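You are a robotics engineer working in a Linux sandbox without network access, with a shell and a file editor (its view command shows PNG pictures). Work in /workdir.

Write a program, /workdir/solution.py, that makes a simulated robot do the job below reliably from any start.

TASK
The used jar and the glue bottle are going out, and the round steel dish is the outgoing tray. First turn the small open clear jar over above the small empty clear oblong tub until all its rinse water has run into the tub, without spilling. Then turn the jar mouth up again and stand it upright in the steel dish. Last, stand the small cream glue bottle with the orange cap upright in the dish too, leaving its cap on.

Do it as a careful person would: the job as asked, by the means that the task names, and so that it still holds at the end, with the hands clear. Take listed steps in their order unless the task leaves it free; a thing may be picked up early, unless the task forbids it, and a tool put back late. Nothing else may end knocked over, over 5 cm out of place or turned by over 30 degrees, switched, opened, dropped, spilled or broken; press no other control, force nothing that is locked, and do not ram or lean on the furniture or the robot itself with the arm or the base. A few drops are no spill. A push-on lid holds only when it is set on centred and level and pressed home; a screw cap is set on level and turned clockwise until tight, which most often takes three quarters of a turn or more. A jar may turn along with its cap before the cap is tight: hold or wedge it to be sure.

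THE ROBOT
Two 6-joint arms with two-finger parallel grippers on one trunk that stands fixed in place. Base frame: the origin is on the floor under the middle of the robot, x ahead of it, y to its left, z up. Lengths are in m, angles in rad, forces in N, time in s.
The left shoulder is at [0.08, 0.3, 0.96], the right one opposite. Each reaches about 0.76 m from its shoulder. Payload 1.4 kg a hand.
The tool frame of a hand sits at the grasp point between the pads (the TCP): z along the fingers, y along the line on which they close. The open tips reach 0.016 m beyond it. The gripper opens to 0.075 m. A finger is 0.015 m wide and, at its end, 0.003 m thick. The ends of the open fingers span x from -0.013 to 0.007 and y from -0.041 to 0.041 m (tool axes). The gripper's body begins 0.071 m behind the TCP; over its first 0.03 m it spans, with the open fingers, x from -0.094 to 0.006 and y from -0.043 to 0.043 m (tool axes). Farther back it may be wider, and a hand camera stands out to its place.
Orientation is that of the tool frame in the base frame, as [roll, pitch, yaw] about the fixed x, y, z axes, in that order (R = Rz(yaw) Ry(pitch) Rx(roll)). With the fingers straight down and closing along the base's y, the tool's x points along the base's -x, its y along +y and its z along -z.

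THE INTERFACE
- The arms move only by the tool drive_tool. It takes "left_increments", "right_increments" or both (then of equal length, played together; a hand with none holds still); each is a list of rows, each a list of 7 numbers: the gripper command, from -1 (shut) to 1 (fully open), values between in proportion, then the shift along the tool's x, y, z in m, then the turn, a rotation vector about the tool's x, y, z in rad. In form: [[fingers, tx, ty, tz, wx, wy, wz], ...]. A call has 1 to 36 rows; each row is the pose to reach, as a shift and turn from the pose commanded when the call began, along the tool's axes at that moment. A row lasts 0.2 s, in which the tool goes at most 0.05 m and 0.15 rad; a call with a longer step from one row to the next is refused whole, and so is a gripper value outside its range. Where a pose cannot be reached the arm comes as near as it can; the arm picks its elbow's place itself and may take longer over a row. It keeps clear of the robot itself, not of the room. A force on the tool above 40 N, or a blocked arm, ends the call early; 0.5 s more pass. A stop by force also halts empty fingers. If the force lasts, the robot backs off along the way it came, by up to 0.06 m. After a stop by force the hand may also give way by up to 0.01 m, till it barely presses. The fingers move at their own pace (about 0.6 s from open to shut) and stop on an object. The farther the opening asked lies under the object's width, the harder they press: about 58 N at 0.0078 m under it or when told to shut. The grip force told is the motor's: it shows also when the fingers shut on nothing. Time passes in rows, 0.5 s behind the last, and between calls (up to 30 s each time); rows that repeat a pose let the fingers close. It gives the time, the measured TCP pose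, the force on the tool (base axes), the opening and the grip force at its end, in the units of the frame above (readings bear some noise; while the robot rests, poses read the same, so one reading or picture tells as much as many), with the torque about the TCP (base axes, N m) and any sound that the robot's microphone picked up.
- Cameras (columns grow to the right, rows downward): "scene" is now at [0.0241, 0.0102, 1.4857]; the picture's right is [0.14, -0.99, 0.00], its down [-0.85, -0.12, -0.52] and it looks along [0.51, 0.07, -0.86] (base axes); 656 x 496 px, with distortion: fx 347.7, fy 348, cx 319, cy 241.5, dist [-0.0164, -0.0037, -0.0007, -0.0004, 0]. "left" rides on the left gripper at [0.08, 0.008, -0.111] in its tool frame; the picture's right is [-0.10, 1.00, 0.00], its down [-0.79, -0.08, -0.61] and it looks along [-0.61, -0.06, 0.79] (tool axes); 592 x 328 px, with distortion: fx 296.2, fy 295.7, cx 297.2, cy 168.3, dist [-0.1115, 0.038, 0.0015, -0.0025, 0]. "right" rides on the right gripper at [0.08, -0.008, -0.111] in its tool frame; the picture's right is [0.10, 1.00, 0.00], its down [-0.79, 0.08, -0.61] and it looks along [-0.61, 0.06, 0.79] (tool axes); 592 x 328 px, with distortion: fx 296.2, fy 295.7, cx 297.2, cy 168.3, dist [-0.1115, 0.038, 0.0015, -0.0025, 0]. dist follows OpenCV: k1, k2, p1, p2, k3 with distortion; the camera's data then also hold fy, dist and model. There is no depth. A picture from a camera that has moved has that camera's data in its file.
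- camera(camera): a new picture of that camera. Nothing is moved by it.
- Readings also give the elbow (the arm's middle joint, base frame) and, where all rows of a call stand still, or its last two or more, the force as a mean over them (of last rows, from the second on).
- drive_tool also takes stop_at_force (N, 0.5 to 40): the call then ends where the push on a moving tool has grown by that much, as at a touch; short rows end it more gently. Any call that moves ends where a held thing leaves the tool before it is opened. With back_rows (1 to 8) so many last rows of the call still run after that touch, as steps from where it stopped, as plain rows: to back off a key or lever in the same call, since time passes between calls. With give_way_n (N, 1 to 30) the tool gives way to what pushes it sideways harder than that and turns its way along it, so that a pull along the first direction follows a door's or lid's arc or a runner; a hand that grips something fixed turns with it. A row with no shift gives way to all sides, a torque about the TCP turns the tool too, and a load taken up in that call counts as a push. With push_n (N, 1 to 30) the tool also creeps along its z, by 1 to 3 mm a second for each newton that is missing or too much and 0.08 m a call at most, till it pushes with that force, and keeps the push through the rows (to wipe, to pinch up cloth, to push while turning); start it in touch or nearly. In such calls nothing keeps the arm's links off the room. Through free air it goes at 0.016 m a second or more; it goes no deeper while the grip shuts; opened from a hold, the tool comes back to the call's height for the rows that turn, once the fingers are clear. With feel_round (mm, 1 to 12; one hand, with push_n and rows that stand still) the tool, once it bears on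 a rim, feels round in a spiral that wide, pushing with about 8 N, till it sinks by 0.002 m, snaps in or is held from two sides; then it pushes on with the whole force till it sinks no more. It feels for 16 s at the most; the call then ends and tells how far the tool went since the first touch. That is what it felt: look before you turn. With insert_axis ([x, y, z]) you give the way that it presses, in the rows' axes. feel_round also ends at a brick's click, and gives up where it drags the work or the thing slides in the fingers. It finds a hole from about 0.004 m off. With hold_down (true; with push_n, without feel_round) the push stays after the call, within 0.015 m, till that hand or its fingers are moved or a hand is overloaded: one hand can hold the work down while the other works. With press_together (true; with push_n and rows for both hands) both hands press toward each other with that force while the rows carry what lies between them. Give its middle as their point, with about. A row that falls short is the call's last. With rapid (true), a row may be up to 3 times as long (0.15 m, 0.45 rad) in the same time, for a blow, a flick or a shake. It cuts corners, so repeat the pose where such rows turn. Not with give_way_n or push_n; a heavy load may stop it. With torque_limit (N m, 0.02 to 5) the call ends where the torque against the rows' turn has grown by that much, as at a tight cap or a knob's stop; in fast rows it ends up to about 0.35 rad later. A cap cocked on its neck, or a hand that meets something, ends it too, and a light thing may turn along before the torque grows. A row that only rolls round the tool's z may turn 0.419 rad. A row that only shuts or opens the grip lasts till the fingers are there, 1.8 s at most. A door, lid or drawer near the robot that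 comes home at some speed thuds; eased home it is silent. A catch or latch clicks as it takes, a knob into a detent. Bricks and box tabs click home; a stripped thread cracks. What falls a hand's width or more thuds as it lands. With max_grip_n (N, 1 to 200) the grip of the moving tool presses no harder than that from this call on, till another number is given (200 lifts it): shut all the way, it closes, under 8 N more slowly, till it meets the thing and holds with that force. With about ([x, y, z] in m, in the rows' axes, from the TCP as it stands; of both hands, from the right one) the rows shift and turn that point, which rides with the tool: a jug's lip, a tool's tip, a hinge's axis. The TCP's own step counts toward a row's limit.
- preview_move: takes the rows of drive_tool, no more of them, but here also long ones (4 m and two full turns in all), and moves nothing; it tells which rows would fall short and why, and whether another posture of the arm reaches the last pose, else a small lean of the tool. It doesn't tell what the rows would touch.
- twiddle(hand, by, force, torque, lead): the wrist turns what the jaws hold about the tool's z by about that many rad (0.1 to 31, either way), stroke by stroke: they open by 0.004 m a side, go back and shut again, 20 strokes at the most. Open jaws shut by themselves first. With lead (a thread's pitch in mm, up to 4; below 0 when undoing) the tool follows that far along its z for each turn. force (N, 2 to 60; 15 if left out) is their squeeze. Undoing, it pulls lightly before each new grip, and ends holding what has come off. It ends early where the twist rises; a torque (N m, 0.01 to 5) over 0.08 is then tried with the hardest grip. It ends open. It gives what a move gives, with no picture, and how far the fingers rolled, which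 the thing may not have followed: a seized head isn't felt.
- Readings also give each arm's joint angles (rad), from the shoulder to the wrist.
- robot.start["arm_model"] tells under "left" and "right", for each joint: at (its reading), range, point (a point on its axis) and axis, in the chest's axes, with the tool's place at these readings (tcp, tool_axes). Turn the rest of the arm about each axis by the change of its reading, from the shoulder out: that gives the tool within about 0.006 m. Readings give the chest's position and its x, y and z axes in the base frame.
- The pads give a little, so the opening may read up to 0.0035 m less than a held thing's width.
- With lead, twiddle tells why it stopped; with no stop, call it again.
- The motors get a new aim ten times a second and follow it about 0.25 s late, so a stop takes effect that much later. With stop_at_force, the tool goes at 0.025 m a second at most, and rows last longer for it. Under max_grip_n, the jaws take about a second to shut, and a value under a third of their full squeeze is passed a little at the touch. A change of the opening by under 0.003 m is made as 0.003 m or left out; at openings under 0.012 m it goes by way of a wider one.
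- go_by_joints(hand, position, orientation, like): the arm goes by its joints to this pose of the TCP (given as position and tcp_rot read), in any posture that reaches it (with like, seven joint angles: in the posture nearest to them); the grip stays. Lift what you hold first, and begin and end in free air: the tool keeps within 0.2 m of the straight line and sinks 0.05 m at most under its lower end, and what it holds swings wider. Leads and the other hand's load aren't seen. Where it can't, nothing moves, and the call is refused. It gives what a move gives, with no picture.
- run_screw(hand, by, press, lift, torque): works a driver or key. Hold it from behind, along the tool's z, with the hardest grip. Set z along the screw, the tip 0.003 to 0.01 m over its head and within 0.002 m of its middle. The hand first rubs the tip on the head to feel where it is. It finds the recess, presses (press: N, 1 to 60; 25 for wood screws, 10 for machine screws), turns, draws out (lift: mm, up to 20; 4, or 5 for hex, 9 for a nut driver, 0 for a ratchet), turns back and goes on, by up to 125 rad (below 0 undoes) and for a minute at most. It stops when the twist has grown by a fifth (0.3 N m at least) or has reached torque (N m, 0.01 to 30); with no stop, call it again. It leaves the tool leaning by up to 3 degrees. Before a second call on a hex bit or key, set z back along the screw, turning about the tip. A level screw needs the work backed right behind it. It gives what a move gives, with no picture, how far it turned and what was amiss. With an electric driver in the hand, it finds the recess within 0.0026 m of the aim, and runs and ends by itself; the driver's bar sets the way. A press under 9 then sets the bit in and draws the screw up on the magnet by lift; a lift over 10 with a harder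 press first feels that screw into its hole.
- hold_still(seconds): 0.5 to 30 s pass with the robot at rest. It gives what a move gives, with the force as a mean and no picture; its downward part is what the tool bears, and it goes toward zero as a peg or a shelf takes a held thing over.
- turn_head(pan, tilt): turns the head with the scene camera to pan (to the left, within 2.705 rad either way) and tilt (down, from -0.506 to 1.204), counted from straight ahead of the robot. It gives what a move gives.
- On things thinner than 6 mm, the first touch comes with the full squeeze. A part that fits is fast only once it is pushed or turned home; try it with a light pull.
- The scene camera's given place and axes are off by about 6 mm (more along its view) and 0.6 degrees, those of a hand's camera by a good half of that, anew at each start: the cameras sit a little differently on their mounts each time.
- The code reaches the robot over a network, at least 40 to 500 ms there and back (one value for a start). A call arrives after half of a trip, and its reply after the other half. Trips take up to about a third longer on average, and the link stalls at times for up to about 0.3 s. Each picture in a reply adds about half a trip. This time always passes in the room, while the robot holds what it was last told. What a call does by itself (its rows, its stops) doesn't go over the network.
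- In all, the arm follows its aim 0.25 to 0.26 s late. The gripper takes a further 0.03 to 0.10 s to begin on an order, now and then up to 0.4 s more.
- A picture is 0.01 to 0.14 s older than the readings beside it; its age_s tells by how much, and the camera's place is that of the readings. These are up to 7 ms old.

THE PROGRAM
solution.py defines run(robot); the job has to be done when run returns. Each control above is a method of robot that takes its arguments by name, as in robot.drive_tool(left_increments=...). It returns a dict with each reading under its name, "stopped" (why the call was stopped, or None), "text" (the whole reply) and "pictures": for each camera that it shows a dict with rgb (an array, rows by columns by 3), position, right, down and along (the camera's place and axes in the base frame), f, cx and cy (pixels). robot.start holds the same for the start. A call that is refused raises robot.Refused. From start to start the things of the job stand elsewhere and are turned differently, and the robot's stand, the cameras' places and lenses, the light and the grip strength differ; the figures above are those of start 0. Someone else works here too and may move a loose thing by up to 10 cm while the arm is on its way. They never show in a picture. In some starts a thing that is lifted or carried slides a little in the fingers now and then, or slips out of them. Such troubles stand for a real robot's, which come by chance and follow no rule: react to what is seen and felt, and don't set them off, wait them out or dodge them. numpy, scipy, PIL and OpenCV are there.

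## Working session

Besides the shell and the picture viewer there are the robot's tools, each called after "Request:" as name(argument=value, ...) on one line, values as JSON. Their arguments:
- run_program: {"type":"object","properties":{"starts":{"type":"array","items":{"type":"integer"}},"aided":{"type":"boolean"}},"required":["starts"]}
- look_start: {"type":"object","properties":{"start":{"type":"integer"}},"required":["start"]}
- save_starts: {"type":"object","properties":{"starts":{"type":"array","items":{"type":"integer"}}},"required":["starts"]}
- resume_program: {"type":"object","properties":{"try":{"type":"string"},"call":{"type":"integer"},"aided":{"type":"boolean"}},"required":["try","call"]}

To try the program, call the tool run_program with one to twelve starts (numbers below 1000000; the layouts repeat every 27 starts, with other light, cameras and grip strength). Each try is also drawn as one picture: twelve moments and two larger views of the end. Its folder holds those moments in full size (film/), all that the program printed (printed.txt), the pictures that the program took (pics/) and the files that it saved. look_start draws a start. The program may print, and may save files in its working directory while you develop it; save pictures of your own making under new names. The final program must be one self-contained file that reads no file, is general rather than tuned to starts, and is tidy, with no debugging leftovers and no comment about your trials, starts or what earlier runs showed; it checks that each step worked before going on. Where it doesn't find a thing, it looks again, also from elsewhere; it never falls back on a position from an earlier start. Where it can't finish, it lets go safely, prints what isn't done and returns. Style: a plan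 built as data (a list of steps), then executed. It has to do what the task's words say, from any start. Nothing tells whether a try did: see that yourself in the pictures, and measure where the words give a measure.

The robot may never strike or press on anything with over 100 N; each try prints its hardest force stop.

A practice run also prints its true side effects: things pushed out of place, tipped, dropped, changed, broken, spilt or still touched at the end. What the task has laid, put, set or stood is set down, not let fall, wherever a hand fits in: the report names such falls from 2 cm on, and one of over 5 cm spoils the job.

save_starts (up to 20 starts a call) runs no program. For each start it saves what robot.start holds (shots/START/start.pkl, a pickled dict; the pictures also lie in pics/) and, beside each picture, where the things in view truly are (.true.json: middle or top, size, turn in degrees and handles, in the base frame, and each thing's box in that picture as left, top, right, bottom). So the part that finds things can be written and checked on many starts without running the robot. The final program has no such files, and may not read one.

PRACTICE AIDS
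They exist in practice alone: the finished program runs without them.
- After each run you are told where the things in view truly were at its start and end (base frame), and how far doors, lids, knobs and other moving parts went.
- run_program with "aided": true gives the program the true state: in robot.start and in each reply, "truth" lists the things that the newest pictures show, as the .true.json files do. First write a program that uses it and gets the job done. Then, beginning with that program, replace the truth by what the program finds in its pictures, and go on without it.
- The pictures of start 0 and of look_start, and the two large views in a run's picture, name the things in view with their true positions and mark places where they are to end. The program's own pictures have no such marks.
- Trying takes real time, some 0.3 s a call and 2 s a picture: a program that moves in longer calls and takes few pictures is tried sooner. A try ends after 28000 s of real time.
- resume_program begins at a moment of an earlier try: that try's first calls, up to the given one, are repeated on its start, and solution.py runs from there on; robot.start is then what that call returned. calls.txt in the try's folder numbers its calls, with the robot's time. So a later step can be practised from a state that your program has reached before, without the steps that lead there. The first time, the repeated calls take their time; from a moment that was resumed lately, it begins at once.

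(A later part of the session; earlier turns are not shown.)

View /workdir/v/a.png

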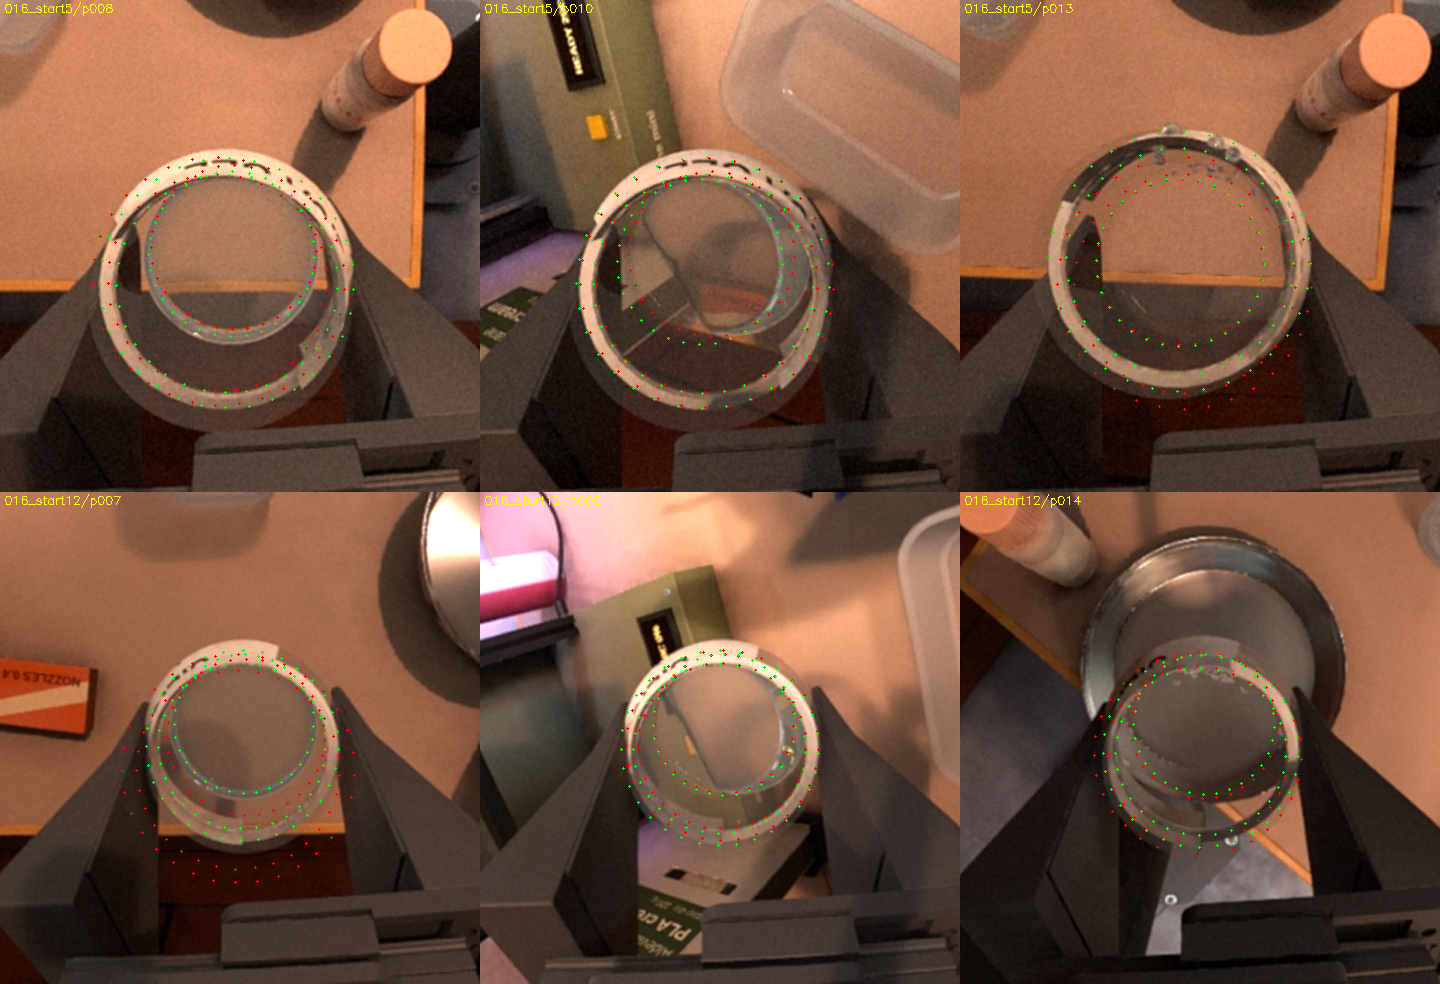

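```bash
cd /workdir && ls && wc -l src/*.py && cat src/a_head.py src/b_arm.py
```

```text
__pycache__
build.sh
cam.py
crop.py
cues.py
cues2.py
dl.py
drv.py
ds.py
dv.py
err.py
grid.py
inhand.py
k1.py
kin.py
lay.py
lg.py
ls_run.py
mont.py
offsets.pkl
ov.py
pics
pr.py
probe1.py
probe2.py
probe3.py
runs
sd.py
sheet.py
sheet2.py
shots
sightings.pkl
sm.py
solution.py
src
src_v15
start0
t1.py
t10.py
t11.py
t12.py
t13.py
t14.py
t15.py
t16.py
t17.py
t18.py
t19.py
t2.py
t20.py
t21.py
t22.py
t23.py
t24.py
t25.py
t26.py
t3.py
t4.py
t5.py
t6.py
t7.py
t8.py
t9.py
tab.py
tc.py
v
   73 src/a_head.py
  177 src/b_arm.py
  139 src/c_eyes.py
  207 src/c_see.py
  176 src/c_see_old.py
   53 src/c_shapes.py
   22 src/c_stub.py
   83 src/d_hand.py
  174 src/e_plan.py
  151 src/f_aid.py
  293 src/f_job.py
    8 src/x_carry.py
  102 src/z_rec.py
 1658 total
"""Empty the rinse jar into the tub, then stand the jar and the glue bottle in the steel dish.

The left arm does the work. The head camera finds the things on the table, the hand camera
measures them again from close by before every grasp, pour and set-down, and each move is
checked against a model of the arm and of what stands on the table.
"""
import copy
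import itertools
import math
from dataclasses import dataclass

import cv2
import numpy as np
from scipy.optimize import least_squares
from scipy.spatial.transform import Rotation

rad = math.radians
UP = np.array([0.0, 0.0, 1.0])

# Sizes of the things, in m.
TABLE_Z = 0.74
JAR_RADIUS, JAR_HEIGHT, NECK_RADIUS = 0.032, 0.088, 0.0235
RING_RADIUS, RING_HEIGHT = 0.027, 0.070          # the white collar under the jar's neck
BOTTLE_RADIUS, BOTTLE_HEIGHT, CAP_RADIUS = 0.017, 0.113, 0.015
DISH_RADIUS, DISH_HEIGHT, DISH_FLOOR_RADIUS, DISH_FLOOR_Z = 0.074, 0.042, 0.062, 0.754
TUB_HALF, TUB_CORNER, TUB_HEIGHT = (0.081, 0.045), 0.018, 0.061
MAX_OPENING = 0.075


class Trouble(Exception):
    """A step did not work."""


def unit(v):
    return v / np.linalg.norm(v, axis=-1, keepdims=True)


def heading(angle):
    """Level unit vector(s) with this azimuth."""
    return np.stack([np.cos(angle), np.sin(angle), np.zeros_like(angle, float)], -1)


def turn(axis, angle):
    """Rotation matrix (or a stack of them) about base axis 0, 1 or 2."""
    angle = np.asarray(angle, float)
    i, j = (axis + 1) % 3, (axis + 2) % 3
    R = np.zeros(angle.shape + (3, 3))
    R[..., axis, axis] = 1
    R[..., i, i] = R[..., j, j] = np.cos(angle)
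    R[..., j, i], R[..., i, j] = np.sin(angle), -np.sin(angle)
    return R


def rotvec(R):
    return Rotation.from_matrix(R).as_rotvec()


def uprighting(axis):
    """The smallest rotation that stands this axis upright."""
    return Rotation.align_vectors([UP], [axis])[0].as_matrix()


def lattice(spread, step):
    """All rows within +- spread, no more than step apart."""
    ticks = [np.linspace(-s, s, 1 + 2 * math.ceil(s / (d + 1e-9))) for s, d in zip(spread, step)]
    return np.stack(np.meshgrid(*ticks), -1).reshape(-1, len(ticks))


def tool_rotation(azimuth, pitch, yaw=0.0, roll=0.0):
    """Tool axes from a level hand, camera below: pitched down, swung right, then rolled."""
    return turn(2, azimuth) @ turn(1, pitch) @ turn(2, -yaw) @ turn(0, -roll) @ turn(1, math.pi / 2)


# ---------------------------------------------------------------------------- arm and room

class Arm:
    """Closed-form kinematics of the left arm. A posture is (azimuth, upper arm's elevation,
    forearm's elevation, wrist pitch, wrist yaw, roll). The true posture differs from the one that
    is read by offsets at the wrist; the tool point is read right in the posture of rest."""

    def __init__(self, start):
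        model = start["arm_model"]["left"]
        live = [i for i, (low, high) in enumerate(model["range"]) if low < high]
        at = np.array(model["at"])[live]
        points = np.array(model["point"])[live] + start["chest position"]
        tcp, axes = np.add(model["tcp"], start["chest position"]), np.array(model["tool_axes"]).T
        wrist = points[5] + axes[:, 2] * ((points[4] - points[5]) @ axes[:, 2])
        self.base, self.wrist_in_tool = points[0], axes.T @ (wrist - tcp)
        azimuth = math.atan2(*(points[3] - self.base)[1::-1])
        plane = [(heading(azimuth) @ (p - self.base), p[2]) for p in (*points[1:4], wrist)]
        links = np.diff(plane, axis=0)
        self.shoulder, self.lengths = plane[0], np.linalg.norm(links, axis=1)
        rise = np.arctan2(links[:, 1], links[:, 0])
        self.rest = np.array([azimuth, rise[0], rise[1], -rise[2], math.pi / 2 - at[4], at[5]])
        self.low, self.high = (np.array(model["range"])[live] + (rad(1), rad(-1))).T - at + self.joints(self.rest)
        self.low[2] = rad(15)   # a straight elbow upsets the force reading
        self.offsets = np.zeros(6)

    @staticmethod
    def joints(q):
        return np.stack([-q[..., 0], -q[..., 1], q[..., 1] - q[..., 2], q[..., 2] + q[..., 3],
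                         -q[..., 4], q[..., 5]], -1)

    def slack(self, q):
        """Angle left to the nearest joint limit; below zero if the posture is out of reach."""
        joints = self.joints(np.stack([q, self.posture_as_read(*self.pose(q))]))
        return np.minimum(joints - self.low, self.high - joints).min((0, -1))

    def within_limits(self, p, R):
        """The tool axes nearest to R in which the arm reaches p."""
        q = self.posture(p, R)
        if self.slack(q) > 0:
            return R
        changes = lattice(np.radians([20, 4]), np.radians([0.5, 1]))
        options = tool_rotation(q[0], q[3] + changes[:, 0], q[4], q[5] + changes[:, 1])
        sizes = np.where(self.slack(self.posture(p, options)) > 0, np.linalg.norm(changes, axis=1), math.inf)
        if sizes.min() == math.inf:
            raise Trouble("the place is out of reach")
        return options[sizes.argmin()]

    def drift(self):
        return self.pose(self.rest + self.offsets)[0] - self.pose(self.rest)[0]

    def true_pose(self, p, R):
        p, R = self.pose(self.posture(p, R) + self.offsets)
        return p - self.drift(), R

    def posture_as_read(self, p, R):
        return self.posture(p + self.drift(), R) - self.offsets

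    def posture(self, p, R):
        wrist = p + R @ self.wrist_in_tool
        out = wrist - self.base
        azimuth = np.arctan2(out[..., 1], out[..., 0])
        z = (turn(2, -azimuth) @ R)[..., 2]
        pitch, yaw = np.arctan2(-z[..., 2], z[..., 0]), np.arcsin(np.clip(-z[..., 1], -1, 1))
        rest = np.swapaxes(tool_rotation(azimuth, pitch, yaw), -1, -2) @ R
        upper, fore, hand = self.lengths
        ahead = np.hypot(out[..., 0], out[..., 1]) - hand * np.cos(pitch) - self.shoulder[0]
        above = wrist[..., 2] + hand * np.sin(pitch) - self.shoulder[1]
        bend = np.arccos(np.clip((ahead ** 2 + above ** 2 - upper ** 2 - fore ** 2) / (2 * upper * fore), -1, 1))
        rise = np.arctan2(above, ahead) + np.arctan2(fore * np.sin(bend), upper + fore * np.cos(bend))
        roll = -np.arctan2(rest[..., 1, 0], rest[..., 0, 0])
        return np.stack(np.broadcast_arrays(azimuth, rise, rise - bend, pitch, yaw, roll), -1)

    def chain(self, q):
        """Elbow, end of the forearm and wrist centre."""
        along = heading(q[..., 0])
        point = self.base * (1, 1, 0) + along * self.shoulder[0] + UP * self.shoulder[1]
        points = []
        for length, rise in zip(self.lengths, (q[..., 1:2], q[..., 2:3], -q[..., 3:4])):
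            point = point + length * (along * np.cos(rise) + UP * np.sin(rise))
            points.append(point)
        return points

    def pose(self, q):
        R = tool_rotation(q[..., 0], q[..., 3], q[..., 4], q[..., 5])
        return self.chain(q)[2] - R @ self.wrist_in_tool, R

    def balls(self, q, in_tool):
        """Centres and radii of balls that cover the forearm, the wrist and those given in tool axes."""
        elbow, end, wrist = self.chain(q)
        p, R = self.pose(q)
        back = (turn(2, q[..., 0]) @ turn(1, q[..., 3]))[..., 2]
        arm = [(elbow + end) / 2, (elbow + 3 * end) / 4, end, wrist + 0.03 * back, wrist + 0.065 * back]
        hand = p[..., None, :] + in_tool[:, :3] @ np.swapaxes(R, -1, -2)
        return np.concatenate([np.stack(arm, -2), hand], -2), np.r_[[0.042] * len(arm), in_tool[:, 3]]


def hand_balls(opening):
    """Rows (x, y, z, radius) in tool axes that cover the gripper, its camera and the fingers."""
    balls = [(-0.044, 0, z, 0.033) for z in (-0.115, -0.14, -0.166)]
    balls += [(x, y, -0.078, 0.014) for x in (-0.082, -0.044, -0.004) for y in (-0.031, 0, 0.031)]
    balls += [(0.08, 0.008, -0.111, 0.02), (0.05, 0.005, -0.113, 0.009), (0.02, 0.003, -0.115, 0.009)]
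    finger = [(-0.009, 0.002, 0.012, 0.004), (0.004, 0.002, 0.012, 0.004),
              (-0.013, 0.005, -0.006, 0.005), (0.005, 0.005, -0.006, 0.005),
              (-0.024, 0.006, -0.024, 0.006), (0.005, 0.005, -0.024, 0.006), (0.003, 0.012, -0.026, 0.007),
              (-0.038, 0.006, -0.038, 0.006), (-0.036, 0.016, -0.044, 0.007), (0.003, 0.021, -0.044, 0.008),
              (0.005, 0.006, -0.044, 0.007), (-0.058, 0.008, -0.050, 0.007), (-0.073, 0.008, -0.056, 0.007)]
    finger += [(x, y, -0.059, 0.008) for x in (-0.087, -0.055, -0.025, 0.004) for y in (0.008, 0.023)]
    balls += [(x, side * (opening / 2 + y), z, r) for x, y, z, r in finger for side in (-1, 1)]
    return np.array(balls)


@dataclass
class Block:
    """An upright prism with rounded corners; with a hole, a round wall."""
    centre: np.ndarray
    half: tuple
    top: float
    yaw: float = 0.0
    corner: float = 0.0
    bottom: float = 0.0
    hole: float = 0.0

    def distance(self, points):
        level = (points[..., :2] - self.centre[:2]) @ turn(2, self.yaw)[:2, :2]
        over = np.abs(level) - self.half + self.corner
        side = np.linalg.norm(np.maximum(over, 0), axis=-1) + np.minimum(over.max(-1), 0) - self.corner
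        if self.hole:
            side = np.maximum(side, self.hole - np.linalg.norm(level, axis=-1))
        height = np.maximum(points[..., 2] - self.top, self.bottom - points[..., 2])
        return np.hypot(np.maximum(side, 0), np.maximum(height, 0)) + np.minimum(np.maximum(side, height), 0)


def drum(centre, radius, top, **more):
    return Block(centre, (radius, radius), top, corner=radius, **more)


# What is fixed at this bench, as x range, y range and top, from the table's near left corner.
FIXTURES = {
    "table": ((0.0, 0.86), (-1.5, 0.0), TABLE_Z),
    "wall": ((-1.0, 2.0), (0.235, 1.0), 3.0),
    "nozzle pack": ((0.32, 0.41), (-0.122, -0.068), 0.76),
    "filament box": ((0.42, 0.70), (-0.13, -0.07), 0.96),
    "printer base": ((0.475, 0.80), (-0.375, -0.125), 0.80),
    "printer frame": ((0.55, 0.80), (-0.375, -0.11), 1.25),
    "tool box": ((0.02, 0.355), (-0.70, -0.382), 0.88),
    "mailer": ((0.07, 0.29), (-0.55, -0.415), 1.05),
}
CHEST = Block(np.zeros(2), (0.16, 0.46), 0.905, bottom=0.85)


def obstacles(places, without=()):
    """Blocks for the bench and for every thing whose place (x, y, foot height, yaw) is known."""
    corner = places["table"]
    blocks = [CHEST]
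    for xs, ys, top in FIXTURES.values():
        middle = corner[:3] + turn(2, corner[3]) @ (np.mean(xs), np.mean(ys), 0)
        blocks.append(Block(middle, (np.ptp(xs) / 2, np.ptp(ys) / 2), top, corner[3]))
    for name, place in places.items():
        if name in without:
            continue
        if name == "jar":
            blocks += [drum(place, JAR_RADIUS, place[2] + 0.06), drum(place, RING_RADIUS, place[2] + JAR_HEIGHT)]
        elif name == "bottle":
            blocks.append(drum(place, BOTTLE_RADIUS, place[2] + BOTTLE_HEIGHT))
        elif name == "dish":
            blocks.append(drum(place, DISH_RADIUS, TABLE_Z + DISH_HEIGHT, hole=DISH_RADIUS - 0.006))
        elif name == "tub":
            blocks.append(Block(place, TUB_HALF, TABLE_Z + TUB_HEIGHT, place[3], TUB_CORNER))
    return blocks


def clearance(arm, q, in_tool, blocks):
    """Smallest gap between the arm in posture(s) q and the blocks."""
    centres, radii = arm.balls(q, in_tool)
    return np.min([(block.distance(centres) - radii).min(-1) for block in blocks], axis=0)
```

```bash
cd /workdir && cat src/c_see.py src/c_shapes.py src/d_hand.py
```

```text
# ---------------------------------------------------------------------------- matching shapes

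class View:
    """A picture as two cues, log brightness and log red over blue, with its camera."""

    def __init__(self, picture):
        self.p = np.array(picture["position"], float)
        self.R = Rotation.from_matrix(np.c_[picture["right"], picture["down"], picture["along"]]).as_matrix()
        self.focal = np.array([picture["f"], picture.get("fy", picture["f"])])
        self.centre = np.array([picture["cx"], picture["cy"]])
        self.dist = picture.get("dist", np.zeros(5))
        rgb = cv2.GaussianBlur(picture["rgb"].astype(np.float32), (0, 0), 0.8) + 6
        self.cues = np.dstack([np.log(rgb.mean(2)), np.log(rgb[..., 0] / rgb[..., 2])])

    def placed(self, p, R):
        """The same picture with its camera at p, with axes R."""
        other = copy.copy(self)
        other.p, other.R = p, R
        return other

    def within(self, p, R):
        """The same view, told in the axes R at p."""
        return self.placed(R.T @ (self.p - p), R.T @ self.R)

    def project(self, points):
        local = ((points - self.p) @ self.R).astype(np.float32)
        depth = np.maximum(local[..., 2], 1e-3)
        x, y = local[..., 0] / depth, local[..., 1] / depth
        k1, k2, p1, p2, k3 = map(float, self.dist)
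        square = np.minimum(x * x + y * y, 2.5)
        bulge = 1 + square * (k1 + square * (k2 + square * k3))
        bent = [x * bulge + 2 * p1 * x * y + p2 * (square + 2 * x * x),
                y * bulge + 2 * p2 * x * y + p1 * (square + 2 * y * y)]
        return (np.stack(bent, -1) * self.focal + self.centre).astype(np.float32)

    def sample(self, points):
        """Cues at points (poses by points by 3); not a number where they are out of sight."""
        return cv2.remap(self.cues, self.project(points), None, cv2.INTER_LINEAR, borderValue=(math.nan, math.nan))

    def hide(self, centres, radii):
        """Blank out the hull of some balls."""
        around = heading(np.linspace(0, 2 * math.pi, 12, endpoint=False)) @ self.R.T
        rims = self.project(np.asarray(centres)[:, None] + np.reshape(radii, (-1, 1, 1)) * around)
        hull = cv2.convexHull(np.clip(rims, -3000, 3000).reshape(-1, 2).round().astype(np.int32))
        cv2.fillConvexPoly(self.cues, hull, (math.nan, math.nan))

    def balance(self, corner):
        """Count the cues from the colour of the table top that begins at this corner."""
        x, y = np.meshgrid(np.linspace(0.02, 0.4, 20), np.linspace(-0.36, -0.02, 20))
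        self.cues -= np.nanmedian(self.sample(corner[:3] + np.dstack([x, y, 0 * x])), (0, 1))


# Tests of an edge. Each takes a function that gives the cues some steps across the edge
# (outward) and along it, and rates every point of the edge from -1 to 1.

def soft(x):
    return x / (1 + np.abs(x))


def change(a, b):
    return soft(np.linalg.norm((a - b) / np.float32([0.15, 0.12]), axis=-1))


def contrast(at):
    return change(at(-1), at(1))


def sharp(at):
    return contrast(at) - change(at(0, -1), at(0, 1))


def cooler(at):
    return soft((at(1) - at(-1))[..., 1] / 0.06)


def warmer(at):
    return -cooler(at)


def lighter(at):
    return soft((at(-1) - at(1))[..., 0] / 0.15)


def stripe(cue, floor=-1.0):
    """The test for a thin line that stands out to both sides by this much brightness and warmth."""
    def test(at):
        middle, scale = at(0), np.float32(cue) / np.dot(cue, cue)
        return soft(np.maximum(np.minimum((middle - at(-1.3)) @ scale, (middle - at(1.3)) @ scale), floor))
    return test


def patch(colour, tolerance):
    """The test for the rim of a patch with this brightness and warmth, counted from the table's."""
    def likeness(cues):
        return 1 / (1 + (((cues - np.float32(colour)) / np.float32(tolerance)) ** 2).sum(-1))
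    return lambda at: likeness(at(-1)) - likeness(at(1))


def hoop(height, half, corner=None, count=32):
    """Points round a level circle or rounded rectangle, and their outward normals."""
    half = np.broadcast_to(half, 2)
    corner = half[0] if corner is None else corner
    normals = heading(np.linspace(0, 2 * math.pi, 720) + 1e-4)
    points = normals * corner + np.sign(normals) * np.r_[half - corner, 0] + UP * height
    along = np.r_[0, np.cumsum(np.linalg.norm(np.diff(points, axis=0), axis=1))]
    at = (np.arange(count) + 0.5) / count * along[-1]
    points, normals = ([np.interp(at, along, column) for column in part.T] for part in (points, normals))
    return np.transpose(points), unit(np.transpose(normals))


def line(start, end, normal, count=20):
    return np.linspace(start, end, count), np.tile(normal, (count, 1))


@dataclass
class Edge:
    """A line by which a thing shows, and the test for it. With a lower hoop as well, it is the
    outline of the wall between the two; ends tells how much its top, sides and foot count."""
    test: callable
    upper: tuple
    lower: tuple = None
    ends: tuple = (1, 1, 1)
    weight: float = 1.0

    def seen_from(self, eyes):
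        """Points, outward normals and weights, for eyes given in the thing's axes."""
        points, normals = self.upper
        if self.lower is None:
            return points, normals, np.full((len(eyes), len(points)), self.weight / len(points))
        lower, (top, sides, foot) = self.lower[0], self.ends
        facing = np.cross(np.cross(UP, normals), points - lower)
        front = eyes @ facing.T > (facing * points).sum(1)
        parts = [(np.where(front[..., None], lower, points), np.where(front[..., None], self.lower[1], normals),
                  np.where(front, foot, top))]
        turning = front.astype(int) - np.roll(front, 1, 1)
        steps = np.linspace(0.1, 0.9, 5)[:, None]
        for k in (turning.argmax(1), turning.argmin(1)):
            side = lower[k, None] + steps * (points - lower)[k, None]
            parts.append((side, np.broadcast_to(normals[k, None], side.shape),
                          np.repeat(front.any(1)[:, None] * sides, len(steps), 1)))
        points, normals, weights = map(np.hstack, zip(*parts))
        return points, normals, self.weight * weights / np.maximum(weights.sum(1, keepdims=True), 1e-6)


@dataclass
class Sighting:
    foot: np.ndarray
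    R: np.ndarray
    pose: np.ndarray
    score: float


@dataclass
class Shape:
    """The edges of a thing. A pose of it is the place of its foot, its yaw, and its lean
    about x and y; it leans about the point at the height of its plainest edge."""
    edges: list
    least: float        # the lowest score at which it counts as found
    pivot: float = 0.0
    enough: float = 1.0     # with this share of it in sight, the hidden rest is partly excused

    def frames(self, poses):
        R = turn(0, poses[..., 4]) @ turn(1, poses[..., 5]) @ turn(2, poses[..., 3])
        return poses[..., :3] + self.pivot * (UP - R[..., 2]), R

    def match(self, view, poses, pixels):
        """For each pose, how well the picture shows the edges there, and what share of them is in sight."""
        feet, R = self.frames(poses)
        eyes, back = ((view.p - feet)[:, None] @ R)[:, 0], np.swapaxes(R, 1, 2)
        total = seen = 0
        for edge in self.edges:
            points, normals, weights = edge.seen_from(eyes)
            points, normals = feet[:, None] + points @ back, normals @ back
            step = pixels / view.focal[0] * ((points - view.p) @ view.R[:, 2:])
            outward, onward = step * normals, step * np.cross(R[:, None, :, 2], normals)
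            values = edge.test(lambda across, along=0: view.sample(points + across * outward + along * onward))
            total, seen = total + np.nansum(values * weights, 1), seen + (np.isfinite(values) * weights).sum(1)
        whole = sum(edge.weight for edge in self.edges)
        return total / whole / np.sqrt(np.maximum(seen / whole, self.enough)), seen / whole

    def locate(self, view, guess, spread, step, pixels=3.0):
        """Try poses in steps over guess +- spread, first the place and yaw, then the lean at the
        best spots, and refine those by sampling. Gives the best sighting, or None if it is too faint."""
        rng, step = np.random.default_rng(0), np.asarray(step, float)
        leaning = np.arange(6) > 3
        spots, leans = guess + lattice(spread * ~leaning, step), lattice(spread * leaning, step)
        scale = np.add(spread, 1.5 * step) + 1e-9

        def rate(poses, width):
            return self.match(view, poses, width)[0] - 0.02 * (((poses - guess) / scale) ** 2)[:, [2, 4, 5]].sum(1)

        scores = np.concatenate([rate(part, pixels) for part in np.array_split(spots, len(spots) // 2000 + 1)])
        found = []
        for _ in range(4):
            pose, scatter = spots[scores.argmax()], np.diag(step)
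            scores[(np.abs(spots - pose) <= 1.5 * step).all(1)] -= 1
            pose = pose + leans[rate(pose + leans, pixels).argmax()]
            for width in np.maximum(pixels * 0.85 ** np.arange(10), 1.3):
                poses = pose + rng.normal(size=(200, len(scatter))) @ scatter
                best = poses[np.argsort(-rate(poses, width))[:24]]
                scatter = np.vstack([(best - pose) * 0.21, np.diag(step) * 0.04])
                pose = best.mean(0)
            found.append((rate(pose[None], 1.5)[0], pose))
        score, pose = max(found, key=lambda pair: pair[0])
        return Sighting(*self.frames(pose), pose, score) if score >= self.least else None


# ---------------------------------------------------------------------------- how the things look

TUB_RIM = hoop(TUB_HEIGHT - 0.002, TUB_HALF, TUB_CORNER, 48)
TUB_FOOT = hoop(0.002, (0.069, 0.034), 0.012, 48)
DISH_RIM = hoop(DISH_HEIGHT, DISH_RADIUS, count=48)
DISH_FLOOR = hoop(DISH_FLOOR_Z - TABLE_Z, DISH_FLOOR_RADIUS, count=48)
CAP_TOP, CAP_FOOT = hoop(BOTTLE_HEIGHT, CAP_RADIUS), hoop(0.091, CAP_RADIUS)
BOTTLE_WALL = hoop(0.08, BOTTLE_RADIUS), hoop(0.002, BOTTLE_RADIUS)
WATER_LINE = Edge(stripe((0, -0.06), floor=0), hoop(0.006, 0.0295))   # bluish, gone once the jar is empty
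WATER = Shape([WATER_LINE], 0.17, RING_HEIGHT, 0.25)

TABLE_CORNER = Shape([Edge(cooler, line((0.02, -0.007, 0), (0.5, -0.007, 0), (0, 1, 0))),
                      Edge(lighter, line((0.02, 0, 0), (0.5, 0, 0), (0, 1, 0))),
                      Edge(cooler, line((0.007, -0.02, 0), (0.007, -0.4, 0), (-1, 0, 0)), weight=2)], 0.55, enough=0.25)
FROM_AFAR = {
    "dish": Shape([Edge(sharp, DISH_RIM), Edge(cooler, DISH_RIM), Edge(lighter, DISH_FLOOR),
                   Edge(patch((0, -0.38), (0.6, 0.12)), DISH_FLOOR)], 0.28),
    "jar": Shape([Edge(cooler, hoop(0.053, JAR_RADIUS), hoop(0.003, JAR_RADIUS), (0, 1, 1)),
                  Edge(cooler, hoop(RING_HEIGHT, 0.028), hoop(0.06, 0.028), (1, 0, 0), 0.5),
                  Edge(stripe((0.12, -0.03)), hoop(RING_HEIGHT, 0.0252), weight=1.5)], 0.26),
    "bottle": Shape([Edge(patch((0.21, 0.18), (0.18, 0.09)), CAP_TOP, weight=2), Edge(lighter, CAP_TOP, weight=0.5),
                     Edge(warmer, CAP_TOP, CAP_FOOT, (1, 0.5, 1), 0.5),
                     Edge(patch((0, -0.08), (0.3, 0.06)), *BOTTLE_WALL, (0, 2, 0.5))], 0.18),
    "tub": Shape([Edge(cooler, TUB_RIM, TUB_FOOT), Edge(patch((0.1, -0.17), (0.3, 0.08)), TUB_RIM, TUB_FOOT)], 0.33),
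}
CLOSE_UP = {
    "jar": Shape([Edge(sharp, hoop(RING_HEIGHT, NECK_RADIUS)), Edge(sharp, hoop(RING_HEIGHT, RING_RADIUS)),
                  WATER_LINE], 0.17, RING_HEIGHT, 0.25),
    "bottle": Shape([Edge(sharp, CAP_TOP), Edge(warmer, CAP_TOP, CAP_FOOT),
                     Edge(sharp, *BOTTLE_WALL, (0, 2, 1))], 0.24, BOTTLE_HEIGHT, 0.25),
    "dish": Shape([Edge(sharp, DISH_RIM), Edge(cooler, DISH_RIM, weight=0.5), Edge(sharp, DISH_FLOOR)],
                  0.17, DISH_HEIGHT, 0.25),
    "tub": Shape([Edge(cooler, TUB_RIM, TUB_FOOT), Edge(sharp, TUB_RIM), Edge(sharp, TUB_FOOT, weight=0.5)],
                 0.19, TUB_HEIGHT, 0.25),
}
LEAN_DOUBT = {"jar": rad(0.8), "bottle": rad(1.5), "dish": rad(3), "tub": rad(3)}     # of a lean seen close up

# A finger's outline for the hand camera, in tool axes, with y counted from its inner face.
FINGER_BACK = np.array([(0.007, 0.003, 0.011), (0.006, 0.0068, -0.007), (0.006, 0.023, -0.047)])
FINGER_FACE = np.array([(-0.0084, 0, 0.0135), (-0.0375, 0, -0.030)])
FINGER_ENDS = np.array([(0.007, 0, 0.015), (0.006, 0.024, -0.07), (-0.06, 0, -0.06), (-0.06, 0.024, -0.07)])
RACK = np.array([(0.007, y, z) for y in (-0.06, 0.06) for z in (-0.065, -0.1)])


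def finger(points, side, opening):
    return (points + (0, opening / 2, 0)) * (1, side, 1)


OPEN_FINGERS = Shape([Edge(contrast, line(*finger(ends, side, MAX_OPENING), (0, side * way, 0), 12))
                      for ends, way in ((FINGER_BACK[:2], 1), (FINGER_BACK[1:], 1), (FINGER_FACE, -1))
                      for side in (-1, 1)], 0.5)


# ---------------------------------------------------------------------------- moving the hand

class Hand:
    """Drives the left hand. Its reading and its last command are kept as the robot has them;
    p, R and aim tell them as true poses in the base frame."""

    def __init__(self, robot):
        self.robot, self.arm, self.fingers = robot, Arm(robot.start), 1.0
        self.read(robot.start)
        self.command = self.reading

    def read(self, reply):
        self.reading = np.array(reply["left_position"]), Rotation.from_euler("xyz", reply["left_tcp_rot"]).as_matrix()
        self.width = reply["left_grip_width"]

    @property
    def p(self):
        return self.arm.true_pose(*self.reading)[0]

    @property
    def R(self):
        return self.arm.true_pose(*self.reading)[1]

    @property
    def aim(self):
        return self.arm.true_pose(*self.command)

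    def lag(self):
        """How far the commanded point lies from the measured one."""
        return self.aim[0] - self.p

    def balls(self, load):
        return np.vstack([hand_balls(self.width)] + ([load.balls()] if load else []))

    def drive(self, commands, **options):
        """One row for each command."""
        for first in range(0, len(commands), 36):
            batch, (p0, R0) = commands[first:first + 36], self.command
            rows = [[self.fingers, *(R0.T @ (p - p0)).tolist(), *rotvec(R0.T @ R).tolist()] for p, R in batch]
            reply = self.robot.drive_tool(left_increments=rows, **options)
            self.read(reply)
            if reply["stopped"] or "out of reach" in reply["text"]:
                self.command = self.reading
                raise Trouble(reply["stopped"] or "the arm fell short")
            self.command = batch[-1]

    def follow(self, positions, rotations, speed=0.15, spin=0.6, dwell=0):
        """Go through closely spaced poses, easing in and out; speed in m/s, spin in rad/s."""
        rotations = np.array([self.aim[1], *map(self.arm.within_limits, positions, rotations)])
        positions = np.vstack([self.aim[0], positions])
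        shifts, turns = np.diff(positions, axis=0), rotvec(np.swapaxes(rotations[:-1], 1, 2) @ rotations[1:])
        seconds = np.maximum(np.linalg.norm(shifts, axis=1) / speed, np.linalg.norm(turns, axis=1) / spin)
        clock = np.r_[0, np.cumsum(seconds + 1e-6)]
        count = math.ceil(clock[-1] / 0.2) + 2
        ramp = np.minimum(np.minimum(np.arange(1, count + 1), np.arange(count, 0, -1)), 2.0)
        commands = []
        for at in np.interp(np.cumsum(ramp) / ramp.sum() * clock[-1], clock, np.arange(len(clock))):
            k = min(int(at), len(shifts) - 1)
            p = positions[k] + (at - k) * shifts[k]
            R = rotations[k] @ Rotation.from_rotvec((at - k) * turns[k]).as_matrix()
            commands.append(self.arm.pose(self.arm.posture_as_read(p, R)))
        self.drive(commands + commands[-1:] * dwell)
        if np.linalg.norm(self.lag()) > 0.05 or np.linalg.norm(rotvec(self.aim[1].T @ self.R)) > rad(8):
            raise Trouble("something holds the arm back")

    def shift(self, by, speed=0.06):
        """Move the commanded point in a straight line. The arm's lag rides along, so the tool moves by as much."""
        p, R = self.aim
        self.follow(np.linspace(p, p + by, 9)[1:], [R] * 8, speed)

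    def reach(self, p, R, speed=0.06):
        """Bring the measured pose to p and R, making up for the soft joints.
        Gives up where the tool rests on something."""
        for _ in range(4):
            self.follow([p + self.lag()], [R @ self.R.T @ self.aim[1]], speed, 0.3)
            if (np.abs(p - self.p) < (0.002, 0.002, 0.004)).all() or self.lag()[2] < -0.011:
                return

    def grip(self, opening, force=200.0):
        self.fingers = float(np.clip(2 * opening / MAX_OPENING - 1, -1, 1))
        self.drive([self.command] * 2, max_grip_n=force)
```

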